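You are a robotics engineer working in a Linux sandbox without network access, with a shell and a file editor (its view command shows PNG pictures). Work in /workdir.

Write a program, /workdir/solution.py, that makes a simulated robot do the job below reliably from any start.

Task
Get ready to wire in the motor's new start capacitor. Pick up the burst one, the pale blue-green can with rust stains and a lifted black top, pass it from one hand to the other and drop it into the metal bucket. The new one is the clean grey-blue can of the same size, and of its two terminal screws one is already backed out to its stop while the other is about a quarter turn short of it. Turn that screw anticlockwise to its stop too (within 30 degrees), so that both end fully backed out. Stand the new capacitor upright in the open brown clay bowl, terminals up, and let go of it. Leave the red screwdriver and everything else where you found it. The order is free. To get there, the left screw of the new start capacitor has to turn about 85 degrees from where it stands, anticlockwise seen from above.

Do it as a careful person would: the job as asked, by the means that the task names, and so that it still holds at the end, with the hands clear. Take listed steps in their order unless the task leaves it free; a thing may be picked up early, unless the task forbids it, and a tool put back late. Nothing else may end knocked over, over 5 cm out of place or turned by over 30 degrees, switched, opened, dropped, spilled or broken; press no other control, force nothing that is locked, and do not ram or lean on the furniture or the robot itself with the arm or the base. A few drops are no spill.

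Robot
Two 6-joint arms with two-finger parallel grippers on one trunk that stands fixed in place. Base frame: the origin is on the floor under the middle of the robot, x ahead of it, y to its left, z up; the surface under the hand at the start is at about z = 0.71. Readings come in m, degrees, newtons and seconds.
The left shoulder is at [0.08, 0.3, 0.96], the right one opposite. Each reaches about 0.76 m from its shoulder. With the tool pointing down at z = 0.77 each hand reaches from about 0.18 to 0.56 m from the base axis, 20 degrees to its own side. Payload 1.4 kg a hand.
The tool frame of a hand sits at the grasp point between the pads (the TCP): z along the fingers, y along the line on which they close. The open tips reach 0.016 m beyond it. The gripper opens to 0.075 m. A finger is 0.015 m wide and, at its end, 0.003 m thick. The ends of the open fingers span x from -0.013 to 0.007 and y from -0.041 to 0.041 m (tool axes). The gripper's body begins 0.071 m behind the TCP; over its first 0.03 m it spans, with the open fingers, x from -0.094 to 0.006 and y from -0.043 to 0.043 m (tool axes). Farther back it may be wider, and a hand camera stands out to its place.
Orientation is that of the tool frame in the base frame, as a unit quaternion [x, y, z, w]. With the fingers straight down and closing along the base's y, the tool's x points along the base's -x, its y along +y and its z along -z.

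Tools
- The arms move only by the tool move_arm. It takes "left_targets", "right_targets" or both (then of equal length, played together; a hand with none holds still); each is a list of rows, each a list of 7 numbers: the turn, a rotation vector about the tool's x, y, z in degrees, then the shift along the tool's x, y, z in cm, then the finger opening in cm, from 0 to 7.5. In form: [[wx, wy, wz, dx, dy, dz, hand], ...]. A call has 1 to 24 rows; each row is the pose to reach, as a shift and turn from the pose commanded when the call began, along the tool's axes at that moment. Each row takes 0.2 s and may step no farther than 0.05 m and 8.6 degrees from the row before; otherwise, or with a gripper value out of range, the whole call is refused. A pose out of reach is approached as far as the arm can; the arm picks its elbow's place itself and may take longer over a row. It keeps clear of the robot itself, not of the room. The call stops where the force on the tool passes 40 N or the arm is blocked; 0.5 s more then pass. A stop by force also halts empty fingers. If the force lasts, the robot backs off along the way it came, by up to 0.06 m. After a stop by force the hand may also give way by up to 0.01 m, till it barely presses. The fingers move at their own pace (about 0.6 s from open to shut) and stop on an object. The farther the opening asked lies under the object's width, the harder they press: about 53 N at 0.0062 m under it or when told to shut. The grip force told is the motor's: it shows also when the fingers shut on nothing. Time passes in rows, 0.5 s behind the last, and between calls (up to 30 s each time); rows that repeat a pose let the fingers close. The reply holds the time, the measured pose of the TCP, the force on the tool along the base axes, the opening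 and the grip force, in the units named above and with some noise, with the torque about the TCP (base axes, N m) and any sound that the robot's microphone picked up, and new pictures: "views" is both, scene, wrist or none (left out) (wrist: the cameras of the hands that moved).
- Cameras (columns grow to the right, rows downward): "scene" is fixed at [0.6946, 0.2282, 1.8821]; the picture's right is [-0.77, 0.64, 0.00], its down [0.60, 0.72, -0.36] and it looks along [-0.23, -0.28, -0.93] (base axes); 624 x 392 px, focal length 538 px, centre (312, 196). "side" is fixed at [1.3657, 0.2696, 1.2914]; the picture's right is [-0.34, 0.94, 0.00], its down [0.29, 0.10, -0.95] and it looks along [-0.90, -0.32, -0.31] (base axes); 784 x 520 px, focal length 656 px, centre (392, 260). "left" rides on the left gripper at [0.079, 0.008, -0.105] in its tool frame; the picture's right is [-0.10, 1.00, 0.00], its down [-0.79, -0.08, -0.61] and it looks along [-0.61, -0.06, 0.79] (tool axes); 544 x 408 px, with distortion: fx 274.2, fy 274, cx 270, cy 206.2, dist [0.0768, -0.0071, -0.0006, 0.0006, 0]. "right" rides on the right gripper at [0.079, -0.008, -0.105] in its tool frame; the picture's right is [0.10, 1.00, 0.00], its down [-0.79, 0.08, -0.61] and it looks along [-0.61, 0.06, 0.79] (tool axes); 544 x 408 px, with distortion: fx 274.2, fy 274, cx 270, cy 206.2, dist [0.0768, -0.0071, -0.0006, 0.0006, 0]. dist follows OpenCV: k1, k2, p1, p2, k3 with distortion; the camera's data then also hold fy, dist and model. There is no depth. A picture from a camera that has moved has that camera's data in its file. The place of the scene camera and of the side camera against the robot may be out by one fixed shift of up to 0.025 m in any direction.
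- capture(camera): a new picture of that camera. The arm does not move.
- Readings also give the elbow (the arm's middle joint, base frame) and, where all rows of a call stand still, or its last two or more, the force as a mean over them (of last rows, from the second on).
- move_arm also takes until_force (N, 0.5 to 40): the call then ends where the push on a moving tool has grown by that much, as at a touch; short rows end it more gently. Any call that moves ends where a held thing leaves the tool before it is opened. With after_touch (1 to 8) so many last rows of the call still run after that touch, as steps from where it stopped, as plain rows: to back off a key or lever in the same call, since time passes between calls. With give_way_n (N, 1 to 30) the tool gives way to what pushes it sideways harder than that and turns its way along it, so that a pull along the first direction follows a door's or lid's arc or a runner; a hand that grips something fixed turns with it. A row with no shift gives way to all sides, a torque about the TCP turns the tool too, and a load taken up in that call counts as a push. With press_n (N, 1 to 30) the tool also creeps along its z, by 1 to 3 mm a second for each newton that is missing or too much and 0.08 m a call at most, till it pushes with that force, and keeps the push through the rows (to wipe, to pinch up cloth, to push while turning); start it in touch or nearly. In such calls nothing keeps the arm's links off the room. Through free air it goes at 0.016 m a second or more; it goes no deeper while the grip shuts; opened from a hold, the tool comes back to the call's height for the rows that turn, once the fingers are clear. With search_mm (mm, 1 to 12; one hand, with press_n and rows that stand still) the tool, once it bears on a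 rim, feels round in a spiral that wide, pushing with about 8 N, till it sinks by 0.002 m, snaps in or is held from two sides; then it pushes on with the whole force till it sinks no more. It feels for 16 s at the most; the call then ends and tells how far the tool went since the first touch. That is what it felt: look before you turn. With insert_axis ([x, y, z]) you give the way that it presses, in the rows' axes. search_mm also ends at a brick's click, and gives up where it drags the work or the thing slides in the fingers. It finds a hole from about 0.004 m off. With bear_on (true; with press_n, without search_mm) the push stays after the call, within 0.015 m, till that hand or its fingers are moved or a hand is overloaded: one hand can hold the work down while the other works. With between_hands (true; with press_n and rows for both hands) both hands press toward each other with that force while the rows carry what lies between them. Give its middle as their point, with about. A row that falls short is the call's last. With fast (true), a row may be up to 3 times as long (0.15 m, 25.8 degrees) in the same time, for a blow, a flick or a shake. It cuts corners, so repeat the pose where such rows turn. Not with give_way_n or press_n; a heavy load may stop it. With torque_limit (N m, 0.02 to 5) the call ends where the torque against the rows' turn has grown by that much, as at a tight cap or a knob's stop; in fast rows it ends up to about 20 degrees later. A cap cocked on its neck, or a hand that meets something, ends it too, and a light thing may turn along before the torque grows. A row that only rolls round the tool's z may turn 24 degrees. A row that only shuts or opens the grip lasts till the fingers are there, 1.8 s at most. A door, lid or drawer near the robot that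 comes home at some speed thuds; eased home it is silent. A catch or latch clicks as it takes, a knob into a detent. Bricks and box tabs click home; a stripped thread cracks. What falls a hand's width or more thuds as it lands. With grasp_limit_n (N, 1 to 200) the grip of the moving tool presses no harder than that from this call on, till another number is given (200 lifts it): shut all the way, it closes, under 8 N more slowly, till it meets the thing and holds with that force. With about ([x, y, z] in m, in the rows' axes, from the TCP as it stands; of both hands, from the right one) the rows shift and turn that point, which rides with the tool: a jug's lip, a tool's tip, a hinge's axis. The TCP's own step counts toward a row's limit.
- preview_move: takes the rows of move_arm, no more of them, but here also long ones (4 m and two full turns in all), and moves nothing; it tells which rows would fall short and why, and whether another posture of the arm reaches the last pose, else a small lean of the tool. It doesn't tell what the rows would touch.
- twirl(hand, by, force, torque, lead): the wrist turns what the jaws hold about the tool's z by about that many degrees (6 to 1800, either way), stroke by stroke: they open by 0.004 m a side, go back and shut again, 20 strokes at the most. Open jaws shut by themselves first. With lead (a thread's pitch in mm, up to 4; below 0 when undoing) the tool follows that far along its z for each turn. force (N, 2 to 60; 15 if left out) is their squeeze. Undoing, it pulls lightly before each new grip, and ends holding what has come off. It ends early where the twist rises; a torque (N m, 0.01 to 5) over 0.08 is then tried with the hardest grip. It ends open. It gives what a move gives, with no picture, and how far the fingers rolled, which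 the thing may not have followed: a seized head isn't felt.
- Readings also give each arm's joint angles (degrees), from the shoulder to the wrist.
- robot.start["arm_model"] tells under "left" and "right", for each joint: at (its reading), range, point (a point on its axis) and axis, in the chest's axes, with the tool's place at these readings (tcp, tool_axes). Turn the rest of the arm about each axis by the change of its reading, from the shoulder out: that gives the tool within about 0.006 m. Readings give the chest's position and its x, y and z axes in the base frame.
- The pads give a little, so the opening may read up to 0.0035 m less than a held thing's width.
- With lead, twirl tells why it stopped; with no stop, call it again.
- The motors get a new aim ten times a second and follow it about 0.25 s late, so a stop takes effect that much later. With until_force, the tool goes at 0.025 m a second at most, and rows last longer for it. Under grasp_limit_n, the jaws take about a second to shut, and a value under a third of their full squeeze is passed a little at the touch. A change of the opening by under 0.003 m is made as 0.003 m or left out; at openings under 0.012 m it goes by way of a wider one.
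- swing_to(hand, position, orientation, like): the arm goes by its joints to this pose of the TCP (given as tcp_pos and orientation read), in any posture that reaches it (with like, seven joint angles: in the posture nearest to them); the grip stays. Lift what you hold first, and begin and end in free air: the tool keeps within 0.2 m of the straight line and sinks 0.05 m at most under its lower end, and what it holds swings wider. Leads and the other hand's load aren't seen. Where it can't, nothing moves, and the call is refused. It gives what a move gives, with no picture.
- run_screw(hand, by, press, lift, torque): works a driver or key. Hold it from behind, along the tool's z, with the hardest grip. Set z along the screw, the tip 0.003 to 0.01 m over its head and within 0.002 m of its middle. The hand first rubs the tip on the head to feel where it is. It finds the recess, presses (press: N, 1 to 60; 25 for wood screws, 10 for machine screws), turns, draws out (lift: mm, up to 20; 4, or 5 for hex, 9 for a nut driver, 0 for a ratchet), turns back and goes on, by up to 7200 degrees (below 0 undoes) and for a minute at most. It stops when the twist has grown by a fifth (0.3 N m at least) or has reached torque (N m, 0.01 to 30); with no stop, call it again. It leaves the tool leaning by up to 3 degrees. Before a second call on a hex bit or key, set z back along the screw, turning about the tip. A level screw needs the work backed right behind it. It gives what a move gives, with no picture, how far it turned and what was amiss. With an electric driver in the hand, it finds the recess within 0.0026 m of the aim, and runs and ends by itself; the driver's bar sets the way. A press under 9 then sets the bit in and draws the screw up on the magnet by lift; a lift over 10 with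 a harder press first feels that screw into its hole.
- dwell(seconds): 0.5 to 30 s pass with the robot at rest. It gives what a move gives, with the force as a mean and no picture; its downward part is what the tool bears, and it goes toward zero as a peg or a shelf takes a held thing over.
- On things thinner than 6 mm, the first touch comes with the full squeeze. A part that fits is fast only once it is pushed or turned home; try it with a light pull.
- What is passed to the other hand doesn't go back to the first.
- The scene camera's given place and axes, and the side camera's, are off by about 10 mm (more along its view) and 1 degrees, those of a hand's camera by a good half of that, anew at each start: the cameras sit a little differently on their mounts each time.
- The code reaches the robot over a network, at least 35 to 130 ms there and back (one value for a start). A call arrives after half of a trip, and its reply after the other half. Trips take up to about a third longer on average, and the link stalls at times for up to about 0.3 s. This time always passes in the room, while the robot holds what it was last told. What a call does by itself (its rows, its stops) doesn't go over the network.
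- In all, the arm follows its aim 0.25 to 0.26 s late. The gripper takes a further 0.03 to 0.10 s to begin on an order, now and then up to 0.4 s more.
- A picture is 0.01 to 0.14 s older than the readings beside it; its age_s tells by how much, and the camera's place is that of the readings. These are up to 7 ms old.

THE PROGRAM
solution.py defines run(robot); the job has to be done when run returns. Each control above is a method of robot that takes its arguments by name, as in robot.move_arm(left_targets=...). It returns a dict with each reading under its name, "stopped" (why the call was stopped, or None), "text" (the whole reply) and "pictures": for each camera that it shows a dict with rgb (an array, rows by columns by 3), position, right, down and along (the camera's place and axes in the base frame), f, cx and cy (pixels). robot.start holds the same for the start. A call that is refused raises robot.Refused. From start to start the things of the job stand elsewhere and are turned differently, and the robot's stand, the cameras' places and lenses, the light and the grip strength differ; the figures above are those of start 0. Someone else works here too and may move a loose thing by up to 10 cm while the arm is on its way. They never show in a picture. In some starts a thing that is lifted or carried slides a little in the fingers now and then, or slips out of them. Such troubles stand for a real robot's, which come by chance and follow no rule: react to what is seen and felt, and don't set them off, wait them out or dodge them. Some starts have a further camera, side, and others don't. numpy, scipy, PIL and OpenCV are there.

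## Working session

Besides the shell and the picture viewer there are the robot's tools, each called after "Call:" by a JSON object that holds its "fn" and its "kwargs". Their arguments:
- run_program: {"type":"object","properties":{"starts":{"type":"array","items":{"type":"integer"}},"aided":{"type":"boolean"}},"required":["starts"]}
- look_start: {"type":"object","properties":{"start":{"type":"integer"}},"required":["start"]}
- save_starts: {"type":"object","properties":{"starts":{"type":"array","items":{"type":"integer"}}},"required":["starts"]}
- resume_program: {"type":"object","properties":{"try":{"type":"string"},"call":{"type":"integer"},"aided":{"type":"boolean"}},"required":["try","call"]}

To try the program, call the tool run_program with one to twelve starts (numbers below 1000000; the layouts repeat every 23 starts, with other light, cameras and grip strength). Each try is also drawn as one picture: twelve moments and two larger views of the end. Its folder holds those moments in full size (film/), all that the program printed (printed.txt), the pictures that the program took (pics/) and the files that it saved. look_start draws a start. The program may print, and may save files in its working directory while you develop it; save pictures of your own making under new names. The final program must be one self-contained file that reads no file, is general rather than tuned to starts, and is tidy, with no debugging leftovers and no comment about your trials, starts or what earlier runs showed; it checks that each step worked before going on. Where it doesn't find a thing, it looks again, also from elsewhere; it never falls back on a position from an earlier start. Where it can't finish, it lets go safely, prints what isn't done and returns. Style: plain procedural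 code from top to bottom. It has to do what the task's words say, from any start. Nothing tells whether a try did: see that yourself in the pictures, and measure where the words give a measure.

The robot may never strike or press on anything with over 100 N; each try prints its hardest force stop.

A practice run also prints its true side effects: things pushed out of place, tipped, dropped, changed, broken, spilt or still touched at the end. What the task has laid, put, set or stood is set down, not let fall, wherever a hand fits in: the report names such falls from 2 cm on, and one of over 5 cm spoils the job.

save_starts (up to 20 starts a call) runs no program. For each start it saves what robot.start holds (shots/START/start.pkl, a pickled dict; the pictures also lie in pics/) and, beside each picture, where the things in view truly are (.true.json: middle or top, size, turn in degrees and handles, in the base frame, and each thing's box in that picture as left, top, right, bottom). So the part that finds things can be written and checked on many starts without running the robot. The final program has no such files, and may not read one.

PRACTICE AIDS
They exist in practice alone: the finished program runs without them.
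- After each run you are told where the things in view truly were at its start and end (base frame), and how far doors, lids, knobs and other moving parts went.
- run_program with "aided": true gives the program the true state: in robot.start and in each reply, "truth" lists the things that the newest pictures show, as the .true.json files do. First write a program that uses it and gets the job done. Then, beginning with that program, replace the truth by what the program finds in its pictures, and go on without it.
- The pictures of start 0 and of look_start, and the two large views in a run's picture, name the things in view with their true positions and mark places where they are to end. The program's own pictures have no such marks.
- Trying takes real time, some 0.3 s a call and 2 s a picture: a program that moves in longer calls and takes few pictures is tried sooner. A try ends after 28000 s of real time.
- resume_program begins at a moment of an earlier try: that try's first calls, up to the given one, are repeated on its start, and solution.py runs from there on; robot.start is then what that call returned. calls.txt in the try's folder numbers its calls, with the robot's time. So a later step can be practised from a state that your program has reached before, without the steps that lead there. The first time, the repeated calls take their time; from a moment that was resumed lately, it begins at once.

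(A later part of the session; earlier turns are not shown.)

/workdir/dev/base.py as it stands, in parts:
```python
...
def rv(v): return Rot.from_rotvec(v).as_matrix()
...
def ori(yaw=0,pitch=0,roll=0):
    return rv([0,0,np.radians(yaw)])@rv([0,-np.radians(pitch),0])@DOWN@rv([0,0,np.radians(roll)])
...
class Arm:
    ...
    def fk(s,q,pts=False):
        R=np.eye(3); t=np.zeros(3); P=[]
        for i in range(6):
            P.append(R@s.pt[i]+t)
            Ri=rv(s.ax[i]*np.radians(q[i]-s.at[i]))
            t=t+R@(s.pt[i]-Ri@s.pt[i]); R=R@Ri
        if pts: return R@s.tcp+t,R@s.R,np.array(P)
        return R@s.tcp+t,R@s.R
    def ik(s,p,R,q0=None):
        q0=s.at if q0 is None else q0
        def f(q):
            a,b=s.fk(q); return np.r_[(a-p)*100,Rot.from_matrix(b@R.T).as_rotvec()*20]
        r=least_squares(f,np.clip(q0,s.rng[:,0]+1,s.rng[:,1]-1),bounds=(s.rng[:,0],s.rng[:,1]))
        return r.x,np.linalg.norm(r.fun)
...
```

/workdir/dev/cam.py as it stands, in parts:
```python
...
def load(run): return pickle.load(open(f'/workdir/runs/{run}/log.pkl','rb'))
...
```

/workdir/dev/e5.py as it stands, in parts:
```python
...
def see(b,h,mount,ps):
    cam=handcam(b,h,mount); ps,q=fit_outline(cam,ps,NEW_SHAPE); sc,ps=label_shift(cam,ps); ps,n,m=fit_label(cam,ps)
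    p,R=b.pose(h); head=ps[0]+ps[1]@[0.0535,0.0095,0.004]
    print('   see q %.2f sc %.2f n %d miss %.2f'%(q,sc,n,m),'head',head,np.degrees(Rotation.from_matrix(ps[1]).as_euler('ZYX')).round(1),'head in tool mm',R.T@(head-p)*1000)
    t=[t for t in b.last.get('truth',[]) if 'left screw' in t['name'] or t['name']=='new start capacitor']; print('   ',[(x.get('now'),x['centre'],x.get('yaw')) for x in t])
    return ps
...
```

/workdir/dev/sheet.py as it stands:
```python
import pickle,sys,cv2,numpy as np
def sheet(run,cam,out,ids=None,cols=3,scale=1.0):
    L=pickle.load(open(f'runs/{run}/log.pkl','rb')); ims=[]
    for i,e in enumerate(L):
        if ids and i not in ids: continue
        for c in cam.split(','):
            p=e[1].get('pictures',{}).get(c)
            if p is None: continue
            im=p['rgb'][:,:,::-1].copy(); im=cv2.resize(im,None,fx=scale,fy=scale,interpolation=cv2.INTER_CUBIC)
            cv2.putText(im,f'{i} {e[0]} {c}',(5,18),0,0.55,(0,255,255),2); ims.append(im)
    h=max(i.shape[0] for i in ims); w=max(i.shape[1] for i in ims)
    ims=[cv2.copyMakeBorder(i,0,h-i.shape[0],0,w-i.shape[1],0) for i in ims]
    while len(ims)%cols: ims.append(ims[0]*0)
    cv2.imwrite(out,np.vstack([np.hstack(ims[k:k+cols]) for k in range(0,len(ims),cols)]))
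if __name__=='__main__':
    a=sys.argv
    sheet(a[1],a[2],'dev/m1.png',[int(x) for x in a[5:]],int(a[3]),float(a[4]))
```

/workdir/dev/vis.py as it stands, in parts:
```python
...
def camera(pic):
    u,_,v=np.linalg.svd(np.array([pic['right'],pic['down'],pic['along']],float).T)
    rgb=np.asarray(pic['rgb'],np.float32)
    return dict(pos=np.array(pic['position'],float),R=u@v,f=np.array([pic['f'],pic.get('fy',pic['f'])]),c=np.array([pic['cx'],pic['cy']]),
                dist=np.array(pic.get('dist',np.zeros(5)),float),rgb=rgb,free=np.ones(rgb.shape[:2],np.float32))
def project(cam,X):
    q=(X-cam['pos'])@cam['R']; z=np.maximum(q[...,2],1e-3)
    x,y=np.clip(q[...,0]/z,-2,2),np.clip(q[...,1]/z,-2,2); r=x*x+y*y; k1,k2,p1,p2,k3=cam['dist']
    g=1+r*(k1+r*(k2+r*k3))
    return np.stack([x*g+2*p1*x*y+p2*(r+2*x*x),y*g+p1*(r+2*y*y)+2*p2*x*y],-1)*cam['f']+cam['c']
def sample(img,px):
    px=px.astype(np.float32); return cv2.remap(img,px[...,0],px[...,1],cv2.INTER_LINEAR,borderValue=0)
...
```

```bash
cd /workdir; cut -c1-230 runs/009_start1/printed.txt | head -70; python3 dev/sheet.py 009_start1 right 3 1.0 15 18 21 22 23 24 25 26 28
```

```text
1 go right t 1.6 p [ 0.3765 -0.1523  0.8595] err mm [-3.5 -2.3 -0.5] deg [-0.1  0.2  0.2] F [-3.8, -1.6, -0.2] T [-0.04, 0.03, 0.03] open 0.075 0.0 None q [22.3, 30.5, 0.0, 93.5, 56.2, 90.0, 22.1]
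2 go right t 3.6 p [ 0.3766 -0.1523  0.8596] err mm [-3.4 -2.3 -0.4] deg [-0.1  0.2  0.2] F [-3.7, -1.8, -0.4] T [0.0, 0.01, -0.02] open 0.075 0.0 None q [22.3, 30.5, 0.0, 93.5, 56.2, 90.0, 22.1]
3 go right t 6.0 p [ 0.3779 -0.1514  0.8606] err mm [-2.1 -1.4  0.6] deg [-0.1  0.   0.3] F [-3.1, -1.8, 0.4] T [-0.01, 0.0, -0.01] open 0.0157 0.0 None q [22.4, 30.7, 0.0, 93.1, 56.3, 90.0, 22.1]
mount [ 3.357  -0.9786  1.1975  0.1867] [-0.1201  0.3003 -0.1163  0.2737  0.1506 -0.3653  0.0875 -0.2106]
4 go right t 8.1 p [ 0.5022 -0.0495  0.8272] err mm [-1.8  0.5  2.2] deg [ 0.5 -0.1 -0. ] F [0.8, -0.7, 1.1] T [-0.04, 0.03, 0.04] open 0.0749 0.1 None q [31.0, 47.6, 0.0, 72.7, 38.5, 101.8, 28.9]
   see q 0.99 sc 0.97 n 69 miss 0.09 head [ 0.5828 -0.0351  0.7382] [ 1.2 -0.2  0.5] head in tool mm [-37.1423  13.6685 114.2895]
    [(1110.0, [0.583, -0.04, 0.737], None), (None, [0.529, -0.05, 0.735], -90.0), (300.0, [0.567, -0.18, 0.736], None)]
5 go right t 10.7 p [ 0.5189 -0.0443  0.7349] err mm [-2.6376  1.3826  3.9903] deg [ 0.2 -0.  -0.1] F [-4.8, -2.6, 1.0] T [0.01, 0.03, -0.06] open 0.0749 0.1 None q [30.6, 60.8, 0.0, 70.1, 28.1, 101.8, 28.5]
   see q 0.14 sc 0.32 n 0 miss 0.00 head [ 0.5668 -0.0648  0.6896] [-19.3  52.5  67.6] head in tool mm [-25.3834 -20.6574  60.7621]
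    [(1110.0, [0.583, -0.04, 0.737], None), (None, [0.529, -0.05, 0.735], -90.0), (300.0, [0.567, -0.18, 0.736], None)]
6 go right t 12.4 p [ 0.5198 -0.0446  0.7348] err mm [-1.7376  1.0826  3.8903] deg [ 0.3 -0.  -0.2] F [-4.2, -2.1, 1.6] T [-0.02, -0.03, -0.05] open 0.0494 50.4 None q [30.5, 60.9, 0.0, 70.0, 28.1, 101.8, 28.5]
   see q 0.00 sc 0.31 n 0 miss 0.00 head [ 0.5626 -0.0659  0.6938] [-19.3  52.5  81.4] head in tool mm [-22.4969 -21.4092  54.7877]
    [(1110.0, [0.583, -0.036, 0.737], None), (None, [0.529, -0.046, 0.735], -90.0), (300.0, [0.567, -0.18, 0.736], None)]
7 go right t 13.7 p [ 0.5128 -0.0489  0.7378] err mm [ -8.7376  -3.2174 -18.1097] deg [-0.8  1.7 -0.2] F [1.6, 0.8, -3.9] T [0.04, -0.1, -0.03] open 0.0494 49.9 None q [30.5, 60.4, 0.0, 69.8, 30.8, 101.8, 28.5]
8 go right t 16.4 p [ 0.3444 -0.1045  0.747 ] err mm [-5.6 -4.5 -8. ] deg [-0.9  2.1  0.3] F [2.8, 1.6, -4.7] T [0.0, 0.09, 0.03] open 0.0494 50.2 None q [37.0, 30.3, 0.0, 125.9, 6.4, 103.5, 34.5]
9 go right t 18.9 p [ 0.3482 -0.1016  0.7344] err mm [-1.8 -1.6 19.4] deg [0.3 0.7 0.2] F [-0.5, 0.2, -1.0] T [0.03, -0.02, 0.02] open 0.0494 50.0 stopped in row 9 (right hand): the force on the tool changed by as much as was aske
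10 go right t 20.5 p [ 0.3476 -0.1019  0.7342] err mm [-0.6 -0.3 -0.2] deg [-0.2  0.1 -0. ] F [0.3, -0.3, -0.7] T [0.01, -0.06, 0.03] open 0.075 0.1 None q [36.9, 32.6, 0.0, 126.8, 1.6, 103.5, 34.5]
11 go right t 22.1 p [ 0.3475 -0.1038  0.8094] err mm [-2.5 -3.8 -5.6] deg [-0.8  1.1 -0. ] F [-1.3, -0.2, -3.2] T [0.01, -0.04, -0.03] open 0.075 0.1 None q [36.7, 20.1, 0.0, 122.3, 19.5, 103.5, 34.4]
   see q 1.00 sc 0.96 n 69 miss 0.08 head [ 0.4133 -0.0916  0.7377] [1.2 0.1 0.6] head in tool mm [-33.8503  12.7065  91.1992]
    [(1110.0, [0.413, -0.096, 0.737], None), (None, [0.359, -0.105, 0.735], -90.0)]
12 go right t 24.8 p [ 0.4135 -0.0946  0.7923] err mm [-1.4386 -1.6661  2.1047] deg [-0.3 -0.4  0.2] F [-4.2, -0.5, 0.8] T [-0.04, -0.02, 0.0] open 0.0141 0.1 None q [24.6, 43.8, 0.0, 87.8, 48.1, 89.9, 63.2]
   left mm [ 1.4386  1.6661 -2.1047]
   see q 0.96 sc 0.93 n 51 miss 0.09 head [ 0.4118 -0.0933  0.7375] [1.3 0.1 1.3] head in tool mm [ 2.1323 -0.412  54.7521]
    [(1110.0, [0.413, -0.096, 0.737], None), (None, [0.359, -0.105, 0.735], -90.0)]
13 go right t 26.6 p [ 0.4144 -0.0941  0.7912] err mm [ 0.3078 -0.0795  2.2405] deg [-0.4 -0.3  0.2] F [0.6, 0.1, 0.8] T [-0.01, 0.0, -0.01] open 0.0141 0.1 None q [24.4, 43.9, 0.0, 88.0, 47.5, 89.3, 62.9]
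   left mm [-1.0271 -0.7536 -1.1881]
   see q 0.98 sc 0.93 n 51 miss 0.10 head [ 0.4119 -0.0932  0.7376] [1.3 0.  1.4] head in tool mm [ 2.1518 -1.5872 53.5724]
    [(1110.0, [0.413, -0.096, 0.737], None), (None, [0.359, -0.105, 0.735], -90.0)]
14 go right t 28.5 p [ 0.4146 -0.0933  0.7645] err mm [1.4242 1.3222 4.6481] deg [-0.4 -0.7  0.2] F [0.6, -0.7, 2.3] T [-0.06, 0.0, -0.02] open 0.0141 0.0 None q [24.5, 46.8, 0.0, 89.7, 42.6, 89.3, 62.9]
   left mm [-1.1164 -1.4017 -2.4076]
   see q 0.96 sc 0.93 n 41 miss 0.09 head [ 0.4117 -0.0933  0.7376] [ 1.4 -0.   1.4] head in tool mm [ 2.1864 -2.29   26.8475]
    [(1110.0, [0.413, -0.096, 0.737], None), (None, [0.359, -0.105, 0.735], -90.0)]
15 go right t 30.2 p [ 0.4142 -0.0938  0.7632] err mm [1.7555 1.6333 4.5608] deg [-0.4 -0.6  0.1] F [-0.2, 0.1, 2.2] T [-0.06, 0.05, -0.02] open 0.0141 0.0 None q [24.4, 46.8, 0.0, 90.0, 42.3, 89.3, 62.9]
   left mm [-0.8896 -1.012  -1.1165]
   see q 0.97 sc 0.92 n 41 miss 0.09 head [ 0.4118 -0.0936  0.7374] [1.3 0.  1.4] head in tool mm [ 1.8949 -1.847  25.7708]
    [(1110.0, [0.413, -0.096, 0.737], None), (None, [0.359, -0.105, 0.735], -90.0)]
16 go right t 32.0 p [ 0.4127 -0.0956  0.7611] err mm [1.042  1.2047 3.7953] deg [-0.4 -0.4  0.1] F [0.3, 0.6, 1.9] T [-0.04, -0.02, 0.0] open 0.0141 0.1 None q [24.3, 46.8, 0.0, 90.6, 41.9, 89.3, 62.9]
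   left mm [0.7135 0.4287 0.7655]
   see q 0.99 sc 0.94 n 42 miss 0.10 head [ 0.412  -0.0934  0.7377] [ 1.4 -0.1  1.4] head in tool mm [ 1.8186  0.8989 23.4204]
    [(1110.0, [0.413, -0.096, 0.737], None), (None, [0.359, -0.105, 0.735], -90.0)]
17 go right t 33.8 p [ 0.4133 -0.095   0.7558] err mm [0.8277 1.1192 4.4163] deg [-0.4 -0.5  0.1] F [-0.5, 1.1, 2.1] T [-0.04, 0.0, -0.01] open 0.0141 0.1 None q [24.3, 47.5, 0.0, 90.7, 41.0, 89.3, 62.9]
   left mm [ 0.2143  0.0855 -0.621 ]
   see q 1.00 sc 0.93 n 41 miss 0.09 head [ 0.4118 -0.0937  0.7377] [ 1.4 -0.1  1.4] head in tool mm [ 1.9374 -0.3185 18.082 ]
    [(1110.0, [0.413, -0.096, 0.737], None), (None, [0.359, -0.105, 0.735], -90.0)]
18 go right t 35.6 p [ 0.4133 -0.0951  0.7557] err mm [0.9222 1.3356 4.6158] deg [-0.3 -0.4  0. ] F [-0.6, 0.3, 2.5] T [-0.03, 0.02, -0.01] open 0.0141 0.0 None q [24.3, 47.5, 0.0, 90.7, 41.0, 89.3, 62.9]
   left mm [ 0.0127 -0.1737 -0.51  ]
   see q 0.99 sc 0.93 n 41 miss 0.10 head [ 0.4117 -0.0937  0.7377] [ 1.4 -0.2  1.4] head in tool mm [ 2.0646 -0.2198 17.9883]
    [(1110.0, [0.413, -0.096, 0.737], None), (None, [0.359, -0.105, 0.735], -90.0)]
19 go right t 37.4 p [ 0.4136 -0.095   0.7511] err mm [1.2845 1.5434 5.5256] deg [-0.4 -0.5  0. ] F [-0.2, 0.3, 1.2] T [-0.06, 0.04, -0.06] open 0.0141 0.1 None q [24.3, 48.1, 0.0, 90.7, 40.3, 89.3, 62.9]
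   left mm [-0.3623 -0.2078 -0.9098]
   see q 0.97 sc 0.93 n 41 miss 0.11 head [ 0.412  -0.0936  0.7376] [ 1.4 -0.2  1.3] head in tool mm [ 2.1114 -0.1811 13.4919]
    [(1110.0, [0.413, -0.096, 0.737], None), (None, [0.359, -0.105, 0.735], -90.0)]
20 go right t 39.2 p [ 0.4135 -0.095   0.7508] err mm [1.0898 1.5664 5.7867] deg [-0.3 -0.4  0. ] F [-1.8, -0.8, 1.5] T [-0.08, 0.02, -0.03] open 0.0141 0.1 None q [24.3, 48.2, 0.0, 90.7, 40.2, 89.3, 62.9]
   left mm [ 0.0135 -0.1269 -0.716 ]
   see q 0.99 sc 0.93 n 41 miss 0.11 head [ 0.412  -0.0935  0.7376] [ 1.4 -0.2  1.2] head in tool mm [ 2.0484 -0.0023 13.2561]
    [(1110.0, [0.413, -0.096, 0.737], None), (None, [0.359, -0.105, 0.735], -90.0)]
21 go right t 41.0 p [ 0.4135 -0.0949  0.7507] err mm [1.0438 1.6654 6.4568] deg [-0.2 -0.4  0. ] F [-1.7, -0.9, 2.1] T [-0.12, 0.04, 0.01] open 0.0141 0.1 None q [24.3, 48.2, 0.0, 90.7, 40.2, 89.2, 62.9]
   left mm [ 0.046  -0.0989 -0.6701]
   see q 0.99 sc 0.94 n 41 miss 0.11 head [ 0.412  -0.0934  0.7374] [ 1.5 -0.2  1.1] head in tool mm [ 2.0398 -0.0479 13.2708]
    [(1110.0, [0.413, -0.096, 0.737], None), (None, [0.359, -0.105, 0.735], -90.0)]
22 go right t 43.5 p [ 0.413  -0.0949  0.7506] err mm [0.5438 1.6654 6.3568] deg [-0.1 -0.3  0. ] F [-0.9, -1.5, 3.1] T [-0.08, -0.04, -0.01] open 0.0058 21.0 None q [24.3, 48.2, 0.0, 90.7, 40.3, 89.2, 62.8]
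   see q 1.00 sc 0.92 n 42 miss 0.10 head [ 0.4117 -0.0928  0.7374] [ 2.  -0.2  1. ] head in tool mm [ 2.247   0.6404 13.2086]
    [(1110.1, [0.413, -0.095, 0.737], None), (None, [0.359, -0.106, 0.735], -89.0)]
23 go right t 45.9 p [ 0.4128 -0.0937  0.7508] err mm [-0.0517  2.0197  6.5378] deg [ 0.6 -0.3 -0.7] F [-3.3, -3.7, 3.4] T [0.08, 0.04, -0.05] open 0.0058 21.2 None q [25.9, 50.8, 0.0, 85.5, 42.5, 88.6, 38.2]
   see q 1.00 sc 0.90 n 37 miss 0.11 head [ 0.4106 -0.0926  0.7377] [ 2.2 -0.1  1.4] head in tool mm [ 2.3635  0.1465 13.1263]
    [(1135.6, [0.413, -0.096, 0.737], None), (None, [0.359, -0.106, 0.735], -89.0)]
24 go right t 48.2 p [ 0.4134 -0.0929  0.7507] err mm [0.5799 1.8867 6.4178] deg [ 0.7  0.  -0.5] F [-4.2, -1.2, 3.2] T [0.05, -0.01, -0.07] open 0.0058 21.3 None q [28.3, 52.8, 0.0, 81.4, 44.7, 88.3, 13.4]
   see q 0.97 sc 0.80 n 35 miss 0.10 head [ 0.4113 -0.0928  0.7372] [2.  0.2 1.2] head in tool mm [ 2.1799  0.2218 13.4624]
    [(1162.1, [0.413, -0.096, 0.737], None), (None, [0.359, -0.106, 0.735], -89.0)]
25 go right t 50.6 p [ 0.4136 -0.0916  0.7505] err mm [1.2318 2.3697 6.2012] deg [ 0.6  0.1 -0.3] F [1.5, 0.6, 3.2] T [0.08, 0.06, -0.04] open 0.0058 21.0 None q [31.0, 53.1, 0.0, 80.8, 45.1, 88.4, -11.0]
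```

View /workdir/dev/m1.png

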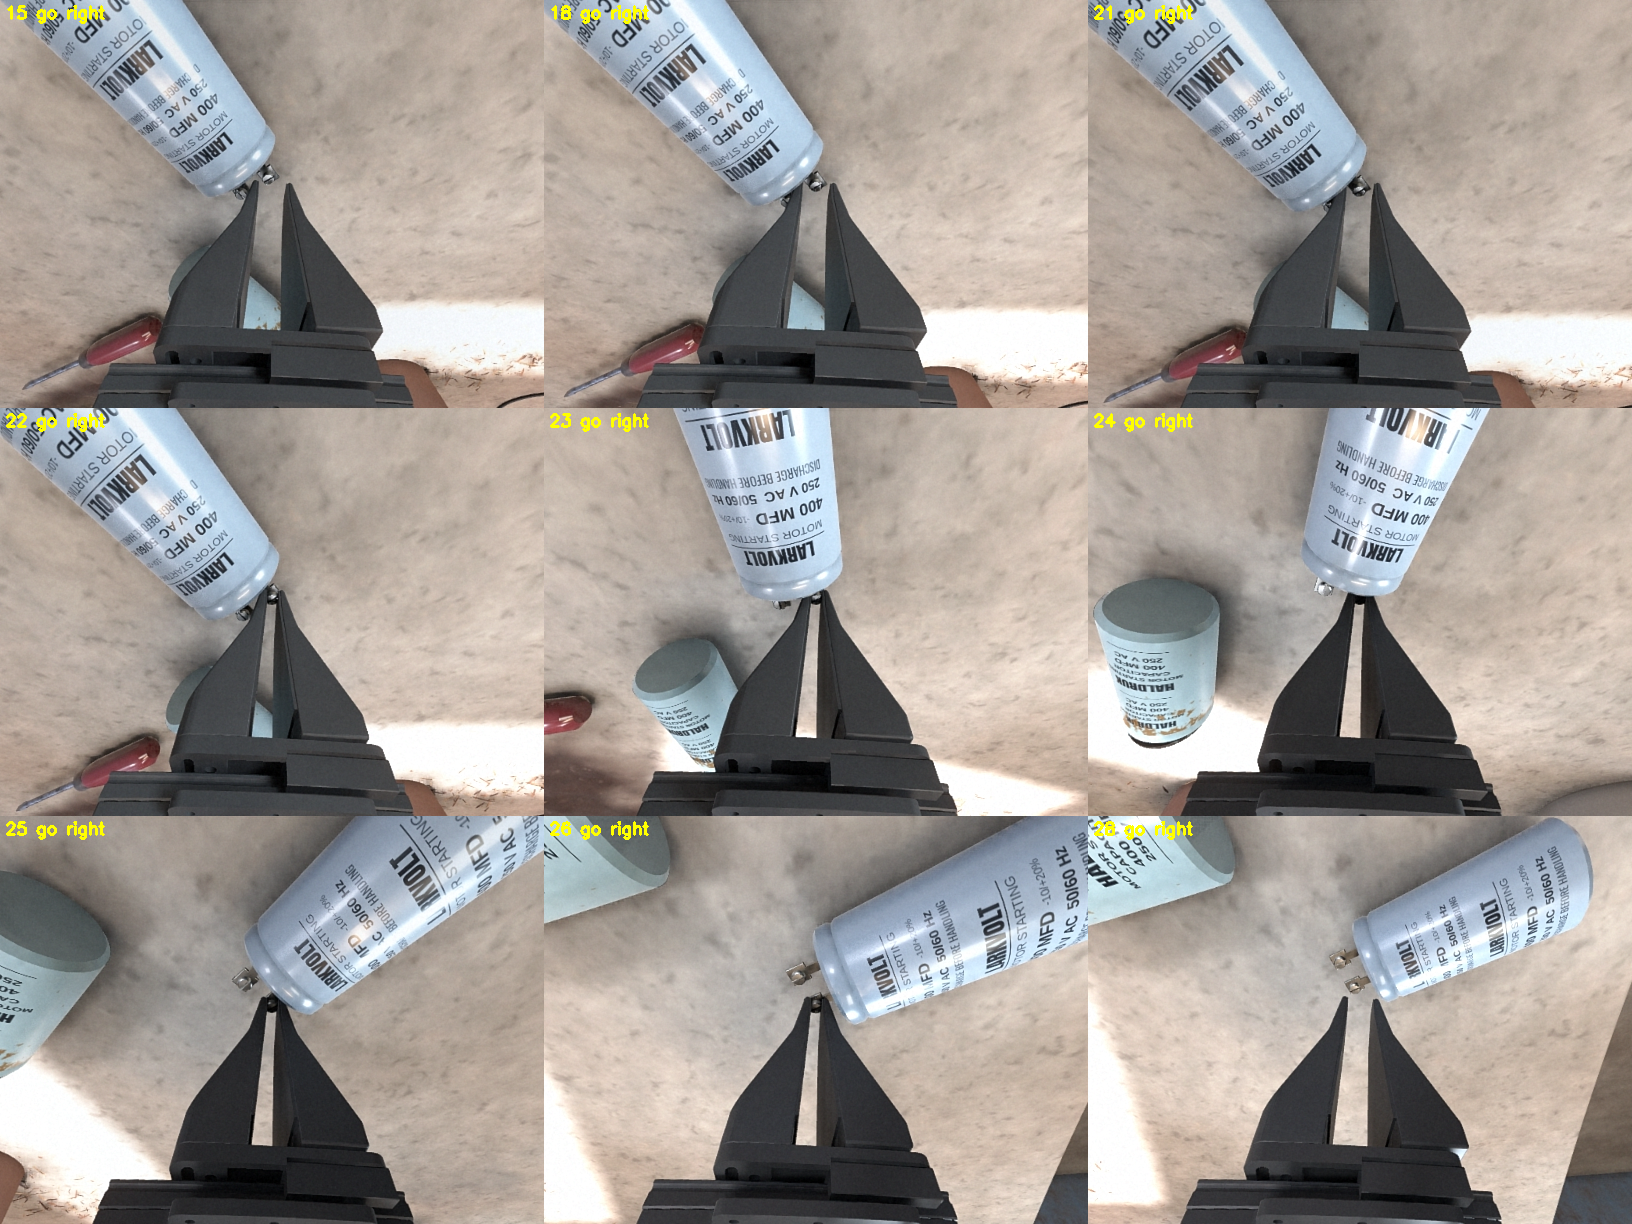

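```bash
cd /workdir; python3 - <<'E'
import json,glob,pickle,numpy as np
for s in range(23):
    T={}
    for f in glob.glob(f'shots/{s}/pics/*.true.json'):
        for t in json.load(open(f))['things']: T[t['name']]=t
    st=pickle.load(open(f'shots/{s}/start.pkl','rb'))
    g=lambda n: T[n]['centre'][:2] if n in T else None
    b=np.array(g('metal bucket')); w=np.array(g('clay bowl'))
    print(s,'burst',g('burst start capacitor'),'bucket',b,'hdl',T['metal bucket handle'].get('handles'),'bowl',w,'r %.3f'%np.hypot(*(w-[0.08,-0.3])),'L',st['left_tcp_pos'],'chest',st['chest position'],list(st['pictures']))
print(st['arm_model']['left'])
E
```

```text
0 burst [0.511, -0.24] bucket [0.538 0.163] hdl [[0.613, 0.288, 0.942]] bowl [ 0.769 -0.229] r 0.693 L [0.303, 0.3023, 0.8874] chest [0.0001, -0.0001, 0.9601] ['scene', 'right', 'left', 'side']
1 burst [0.511, -0.19] bucket [0.654 0.366] hdl [[0.722, 0.237, 0.943]] bowl [ 0.775 -0.154] r 0.710 L [0.3981, 0.2998, 0.8854] chest [0.0002, 0.0, 0.9601] ['scene', 'right', 'left', 'side']
2 burst [0.511, -0.14] bucket [0.567 0.432] hdl [[0.456, 0.526, 0.942]] bowl [ 0.77  -0.095] r 0.720 L [0.3062, 0.301, 0.886] chest [0.0, -0.0, 0.9598] ['scene', 'right', 'left', 'side']
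3 burst [0.511, -0.24] bucket [0.46  0.212] hdl [[0.395, 0.343, 0.942]] bowl [ 0.732 -0.254] r 0.654 L [0.3888, 0.2215, 0.8858] chest [-0.0, 0.0001, 0.96] ['scene', 'right', 'left', 'side']
4 burst [0.511, -0.14] bucket [0.473 0.268] hdl [[0.609, 0.215, 0.942]] bowl [ 0.735 -0.14 ] r 0.674 L [0.3981, 0.2995, 0.885] chest [0.0, 0.0, 0.96] ['scene', 'right', 'left', 'side']
5 burst [0.511, -0.24] bucket [0.702 0.129] hdl [[0.75, 0.267, 0.942]] bowl [ 0.726 -0.142] r 0.665 L [0.3972, 0.2983, 0.8852] chest [0.0, 0.0, 0.9601] ['scene', 'right', 'left', 'side']
6 burst [0.511, -0.24] bucket [0.6   0.248] hdl [[0.735, 0.302, 0.942]] bowl [ 0.725 -0.048] r 0.692 L [0.3025, 0.302, 0.8899] chest [0.0, 0.0001, 0.9598] ['scene', 'right', 'left', 'side']
7 burst [0.511, -0.19] bucket [0.605 0.174] hdl [[0.66, 0.039, 0.942]] bowl [ 0.7   -0.213] r 0.626 L [0.306, 0.3018, 0.8866] chest [-0.0, 0.0001, 0.9599] ['scene', 'right', 'left', 'side']
8 burst [0.511, -0.19] bucket [0.585 0.342] hdl [[0.646, 0.474, 0.942]] bowl [ 0.755 -0.16 ] r 0.689 L [0.3067, 0.3003, 0.8852] chest [-0.0, 0.0, 0.9603] ['scene', 'right', 'left', 'side']
9 burst [0.511, -0.24] bucket [0.631 0.252] hdl [[0.652, 0.108, 0.942]] bowl [ 0.665 -0.224] r 0.590 L [0.3066, 0.2999, 0.8848] chest [0.0001, -0.0, 0.96] ['scene', 'right', 'left', 'side']
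10 burst [0.511, -0.24] bucket [0.492 0.245] hdl [[0.482, 0.39, 0.942]] bowl [ 0.766 -0.047] r 0.731 L [0.2389, 0.4616, 1.0343] chest [0.0002, 0.0, 0.9601] ['scene', 'right', 'left', 'side']
11 burst [0.511, -0.24] bucket [0.498 0.185] hdl [[0.501, 0.039, 0.942]] bowl [ 0.768 -0.043] r 0.734 L [0.3776, 0.4087, 0.8851] chest [0.0, -0.0001, 0.9601] ['scene', 'right', 'left', 'side']
12 burst [0.511, -0.19] bucket [0.625 0.312] hdl [[0.547, 0.435, 0.942]] bowl [ 0.706 -0.119] r 0.652 L [0.3068, 0.3007, 0.8846] chest [0.0, -0.0, 0.96] ['scene', 'right', 'left', 'side']
13 burst [0.511, -0.14] bucket [0.549 0.393] hdl [[0.441, 0.491, 0.942]] bowl [0.725 0.023] r 0.721 L [0.3064, 0.3004, 0.8854] chest [-0.0001, -0.0001, 0.9599] ['scene', 'right', 'left', 'side']
14 burst [0.511, -0.19] bucket [0.627 0.158] hdl [[0.772, 0.146, 0.942]] bowl [ 0.707 -0.148] r 0.645 L [0.3979, 0.3004, 0.8852] chest [-0.0001, 0.0, 0.9599] ['scene', 'right', 'left', 'side']
15 burst [0.511, -0.19] bucket [0.628 0.308] hdl [[0.681, 0.444, 0.942]] bowl [ 0.716 -0.214] r 0.642 L [0.3075, 0.2989, 0.8853] chest [0.0001, -0.0002, 0.9599] ['scene', 'right', 'left', 'side']
16 burst [0.511, -0.19] bucket [0.623 0.352] hdl [[0.751, 0.422, 0.942]] bowl [ 0.792 -0.096] r 0.741 L [0.306, 0.3004, 0.8849] chest [0.0001, -0.0, 0.9599] ['scene', 'right', 'left', 'side']
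17 burst [0.561, -0.24] bucket [0.612 0.209] hdl [[0.516, 0.099, 0.942]] bowl [ 0.818 -0.227] r 0.742 L [0.3089, 0.3025, 0.8863] chest [0.0002, -0.0001, 0.96] ['scene', 'right', 'left', 'side']
18 burst [0.511, -0.24] bucket [0.454 0.213] hdl [[0.546, 0.326, 0.942]] bowl [ 0.749 -0.026] r 0.723 L [0.3926, 0.2193, 0.894] chest [-0.0001, -0.0001, 0.9601] ['scene', 'right', 'left', 'side']
19 burst [0.511, -0.19] bucket [0.64  0.282] hdl [[0.636, 0.428, 0.942]] bowl [ 0.744 -0.051] r 0.709 L [0.3039, 0.3008, 0.886] chest [-0.0, 0.0001, 0.96] ['scene', 'right', 'left', 'side']
20 burst [0.561, -0.24] bucket [0.585 0.188] hdl [[0.571, 0.043, 0.942]] bowl [ 0.721 -0.288] r 0.641 L [0.3067, 0.3011, 0.8849] chest [0.0002, 0.0002, 0.9601] ['scene', 'right', 'left', 'side']
21 burst [0.561, -0.14] bucket [0.571 0.396] hdl [[0.561, 0.541, 0.942]] bowl [ 0.796 -0.159] r 0.730 L [0.3026, 0.3027, 0.8907] chest [0.0001, 0.0002, 0.9601] ['scene', 'right', 'left', 'side']
22 burst [0.561, -0.19] bucket [0.569 0.337] hdl [[0.499, 0.209, 0.942]] bowl [ 0.785 -0.061] r 0.744 L [0.3064, 0.3022, 0.8848] chest [-0.0001, 0.0001, 0.9601] ['scene', 'right', 'left', 'side']
{'at': [-0.28, 7.92, 0.0, 118.29, 53.59, 90.27, -0.3], 'range': [[-148.0, 173.0], [-88.0, 118.0], [0.0, 0.0], [2.0, 175.0], [-88.0, 88.0], [2.0, 178.0], [-118.0, 118.0]], 'point': [[0.06, 0.3, -0.0409], [0.08, 0.3001, 0.0], [0.08, 0.3001, 0.0], [0.1164, 0.3003, 0.2615], [0.3495, 0.3014, 0.1652], [0.3893, 0.3016, 0.0913], [0.3499, 0.3016, 0.0559]], 'axis': [[0.0, 0.0, -1.0], [-0.0049, 1.0, 0.0], [0.0, 0.0, 0.0], [-0.0049, 1.0, 0.0], [-0.0049, 1.0, 0.0], [1.0, 0.0049, 0.0035], [-0.0035, -0.0047, 1.0]], 'slides': [False, False, False, False, False, False, False], 'tcp': [0.3064, 0.3022, -0.0753], 'tool_axes': [[-1.0, 0.0004, -0.0035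], [0.0004, 1.0, 0.0047], [0.0035, 0.0047, -1.0]]}
```

```bash
cd /workdir; python3 dev/sheet.py 007_start1 side,left 3 0.8; ls runs/007_start1 runs/007_start1/film; python3 dev/sheet.py 008_start1 right 3 1.0 33 34 35 36 37 38; cp dev/m1.png dev/m2.png
```

```text
runs/007_start1:
calls.txt
film
film.png
log.pkl
pics
printed.txt
solution.py

runs/007_start1/film:
00_0s.png
01_6s.png
02_6s.png
03_8s.png
04_8s.png
05_15s.png
06_15s.png
07_17s.png
08_17s.png
09_18s.png
10_18s.png
11_18s.png
```

View /workdir/start0/pics/000_side.png

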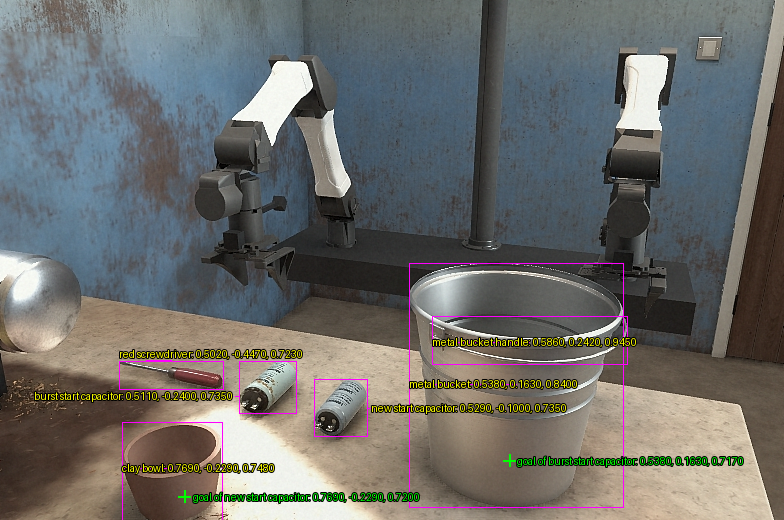

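View /workdir/dev/m2.png

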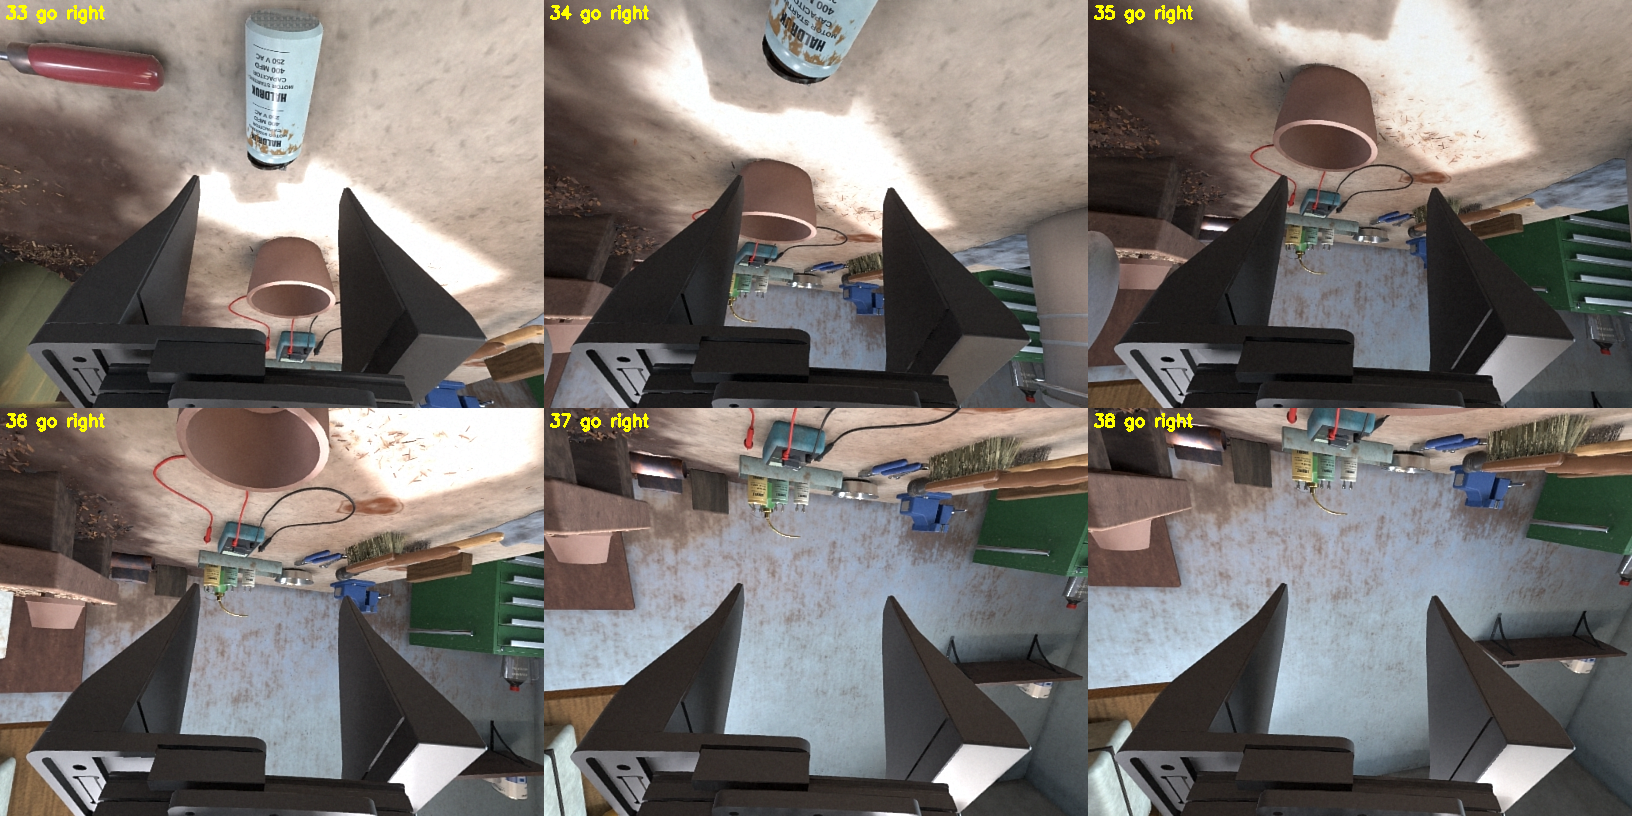

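```bash
cd /workdir; cat > dev/plan.py <<'E'
exec(open('/workdir/dev/base.py').read())
import itertools,json,glob
from scipy.spatial import cKDTree
st=pickle.load(open('/workdir/shots/1/start.pkl','rb')); A={h:Arm(st,h) for h in ('left','right')}
rng=np.random.default_rng(0)
def hull_pts(V,n):
    V=np.array(V); w=rng.dirichlet(np.ones(len(V))*0.15,n); return np.r_[V,w@V]
F1=hull_pts([[.007,0,.016],[.007,.003,.016],[-.005,0,.016],[-.005,.003,.016],[.005,.008,-.006],[.005,0,-.006],[-.027,0,-.006],[-.027,.004,-.006]],80)
F2=hull_pts([[.005,.008,-.006],[.005,0,-.006],[-.027,0,-.006],[-.005,.03,-.06],[0,0,-.07],[-.085,0,-.06],[-.08,.03,-.07],[-.005,.03,-.075]],300)
BODY=hull_pts(list(itertools.product([-.094,.006],[-.05,.05],[-.071,-.101])),400)
sph=rng.normal(size=(150,3)); sph/=np.linalg.norm(sph,axis=1)[:,None]
CAM=np.r_[sph*0.025+[.085,0,-.112],hull_pts([[.08,.012,-.12],[.08,-.012,-.12],[-.02,.012,-.14],[-.02,-.012,-.14]],40)]
MOT=np.concatenate([sph*0.036+[-.0445,0,z] for z in (-.12,-.17)])
def hand(o): return np.concatenate([(np.r_[F1,F2]+[0,o/2,0])*[1,s,1] for s in (-1,1)]+[BODY,CAM,MOT])
def links(h,q):
    P=A[h].fk(q,True)[2]; return np.concatenate([np.linspace(P[i],P[i+1],6) for i in (1,2,3)])
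B=[]
for s in range(23):
    for f in glob.glob(f'/workdir/shots/{s}/pics/*scene*.true.json'):
        B+=[t['centre'][:2] for t in json.load(open(f))['things'] if t['name']=='metal bucket']
B=np.array(B)
def bucket_gap(P,B=B):
    d=np.linalg.norm(P[:,None,:2]-B,axis=2)-(0.145-np.clip(0.95-P[:,2:],0,1)*0.12); up=P[:,2:]-0.975
    return np.hypot(np.maximum(d,0),np.maximum(up,0)).min()
def Rx(a): return rv([np.radians(a),0,0])
def Rz(a): return rv([0,0,np.radians(a)])
def config(c,psi,al,be,lam,pit,ur=0.018,ul=-0.034):
    C=Rz(psi); return (c+C@[ur,0,0],C@Rx(al)@ori(0,pit)),(c+C@[ul,0,0],C@Rx(-be)@ori(180,-lam))
if __name__=='__main__':
  out=[]
  for c,psi,al,be,lam in itertools.product([(0.38,-0.12,0.80),(0.40,-0.17,0.80),(0.36,-0.17,0.80),(0.42,-0.12,0.80)],[20,35,50],[20,35],[55,70],[0,15]):
    r,l=config(np.array(c),psi,al,be,lam,20)
    qr,er=A['right'].ik(*r); ql,el=A['left'].ik(*l,np.array([-50,40,80,0,90,90.]))
    if el>0.1: ql,el=A['left'].ik(*l,np.array([-50,40,80,0,90,-90.]))
    if er>0.1 or el>0.1: continue
    Pr=r[0]+hand(0.05)@r[1].T; Pl=l[0]+hand(0.075)@l[1].T; Pb=Pl-0.08*l[1][:,2]
    g=cKDTree(Pr).query(Pl)[0].min(); bg=min(bucket_gap(Pl),bucket_gap(Pb),bucket_gap(links('left',ql))-0.04)
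    out.append((min(g*2,bg),c,psi,al,be,lam,'hands %.3f bucket %.3f table %.3f'%(g,bg,min(Pl[:,2].min(),Pr[:,2].min())-0.71),qr.round(),ql.round()))
  for o in sorted(out,key=lambda o:-o[0])[:25]: print(*o[1:])
E
python3 dev/plan.py
```

```text
(0.4, -0.17, 0.8) 35 35 70 0 hands 0.029 bucket 0.076 table 0.046 [  7.  40.  99.  37.  50. -20.] [ 64.  57. 109. -55.  99. -87.]
(0.36, -0.17, 0.8) 35 35 70 0 hands 0.029 bucket 0.099 table 0.046 [  8.  34. 111.  31.  51. -19.] [ 69.  55. 113. -58. 103. -85.]
(0.36, -0.17, 0.8) 20 35 70 0 hands 0.029 bucket 0.064 table 0.046 [  7.  28. 122.  15.  53.  -2.] [ 64.  53. 120. -63.  84. -92.]
(0.38, -0.12, 0.8) 50 35 70 0 hands 0.029 bucket 0.093 table 0.046 [ 17.  44.  93.  44.  50. -27.] [ 68.  54. 115. -57. 117. -80.]
(0.4, -0.17, 0.8) 50 35 70 0 hands 0.029 bucket 0.119 table 0.046 [  9.  47.  87.  53.  51. -37.] [ 68.  60.  99. -46. 117. -80.]
(0.36, -0.17, 0.8) 50 35 70 0 hands 0.029 bucket 0.143 table 0.046 [ 10.  39. 101.  46.  51. -35.] [ 73.  58. 103. -48. 121. -77.]
(0.42, -0.12, 0.8) 50 35 70 0 hands 0.029 bucket 0.067 table 0.046 [ 15.  52.  77.  53.  50. -29.] [ 63.  56. 110. -55. 112. -82.]
(0.38, -0.12, 0.8) 35 35 70 0 hands 0.029 bucket 0.047 table 0.046 [ 15.  37. 105.  28.  51. -10.] [ 64.  52. 124. -66.  98. -87.]
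(0.4, -0.17, 0.8) 50 35 70 15 hands 0.023 bucket 0.160 table 0.043 [  9.  47.  87.  53.  51. -37.] [ 72.  65.  86. -34. 134. -75.]
(0.36, -0.17, 0.8) 50 35 70 15 hands 0.023 bucket 0.181 table 0.043 [ 10.  39. 101.  46.  51. -35.] [ 76.  63.  90. -33. 138. -72.]
(0.38, -0.12, 0.8) 20 35 70 15 hands 0.023 bucket 0.046 table 0.043 [ 14.  32. 116.  12.  55.   7.] [ 64.  53. 126. -69.  99. -92.]
(0.38, -0.12, 0.8) 50 35 70 15 hands 0.023 bucket 0.128 table 0.043 [ 17.  44.  93.  44.  50. -27.] [ 72.  58. 104. -44. 135. -75.]
(0.42, -0.12, 0.8) 50 35 70 15 hands 0.023 bucket 0.108 table 0.043 [ 15.  52.  77.  53.  50. -29.] [ 67.  60. 100. -44. 130. -78.]
(0.38, -0.12, 0.8) 35 35 70 15 hands 0.023 bucket 0.095 table 0.043 [ 15.  37. 105.  28.  51. -10.] [ 69.  55. 117. -59. 118. -85.]
(0.4, -0.17, 0.8) 35 35 70 15 hands 0.023 bucket 0.119 table 0.043 [  7.  40.  99.  37.  50. -20.] [ 69.  60. 101. -49. 118. -85.]
(0.36, -0.17, 0.8) 35 35 70 15 hands 0.023 bucket 0.145 table 0.043 [  8.  34. 111.  31.  51. -19.] [ 74.  59. 105. -50. 123. -82.]
(0.4, -0.17, 0.8) 20 35 70 15 hands 0.023 bucket 0.074 table 0.043 [  6.  34. 110.  21.  53.  -3.] [ 65.  57. 111. -59. 100. -92.]
(0.36, -0.17, 0.8) 20 35 70 15 hands 0.023 bucket 0.097 table 0.043 [  7.  28. 122.  15.  53.  -2.] [ 70.  56. 116. -61. 105. -90.]
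(0.42, -0.12, 0.8) 35 35 70 15 hands 0.023 bucket 0.068 table 0.043 [ 14.  45.  91.  35.  51. -12.] [ 64.  56. 112. -58. 114. -87.]
(0.38, -0.12, 0.8) 35 35 55 0 hands 0.022 bucket 0.048 table 0.048 [ 15.  37. 105.  28.  51. -10.] [ 63.  43. 118. -36.  97. -85.]
(0.4, -0.17, 0.8) 20 35 55 0 hands 0.022 bucket 0.051 table 0.048 [  6.  34. 110.  21.  53.  -3.] [ 59.  48. 109. -31.  81. -96.]
(0.36, -0.17, 0.8) 20 35 55 0 hands 0.022 bucket 0.073 table 0.048 [  7.  28. 122.  15.  53.  -2.] [ 64.  45. 114. -34.  85. -93.]
(0.4, -0.17, 0.8) 35 35 55 0 hands 0.022 bucket 0.080 table 0.048 [  7.  40.  99.  37.  50. -20.] [ 64.  50. 102. -27.  97. -85.]
(0.36, -0.17, 0.8) 35 35 55 0 hands 0.022 bucket 0.101 table 0.048 [  8.  34. 111.  31.  51. -19.] [ 69.  48. 107. -30. 101. -82.]
(0.38, -0.12, 0.8) 35 20 70 0 hands 0.022 bucket 0.047 table 0.046 [ 21.  32. 109.  23.  67.  -8.] [ 64.  52. 124. -66.  98. -87.]
```

```bash
cd /workdir; cat > dev/shots.py <<'E'
import json,glob,pickle,numpy as np
def shot(s):
    T={}
    for f in glob.glob(f'/workdir/shots/{s}/pics/*.true.json'):
        for t in json.load(open(f))['things']: T[t['name']]=t
    return pickle.load(open(f'/workdir/shots/{s}/start.pkl','rb')),T
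E
cat > dev/t.py <<'E'
import sys; sys.path.insert(0,'/workdir/dev')
from vis import *
from shots import shot
ims=[];ims2=[]
for s in range(0,40,2):
    st,T=shot(s); cam=camera(st['pictures']['scene'])
    X,Y=np.meshgrid(np.arange(0.98,0.2,-0.003),np.arange(0.6,-0.55,-0.003),indexing='ij')
    im=sample(cam['rgb'],project(cam,np.stack([X,Y,0*X+0.76],-1)))[...,::-1].astype(np.uint8).copy()
    cv2.putText(im,str(s),(5,15),0,0.5,(0,255,255),2); ims.append(im)
    for n in ('new start capacitor','burst start capacitor','clay bowl'):
        c=T[n]['centre']; cv2.circle(im,(int((0.6-c[1])/0.003),int((0.98-c[0])/0.003)),1,(0,0,255),-1)
cv2.imwrite('dev/m1.png',np.vstack([np.hstack(ims[k:k+4]) for k in range(0,20,4)]))
E
python3 dev/t.py
```

```text
(no output)
```

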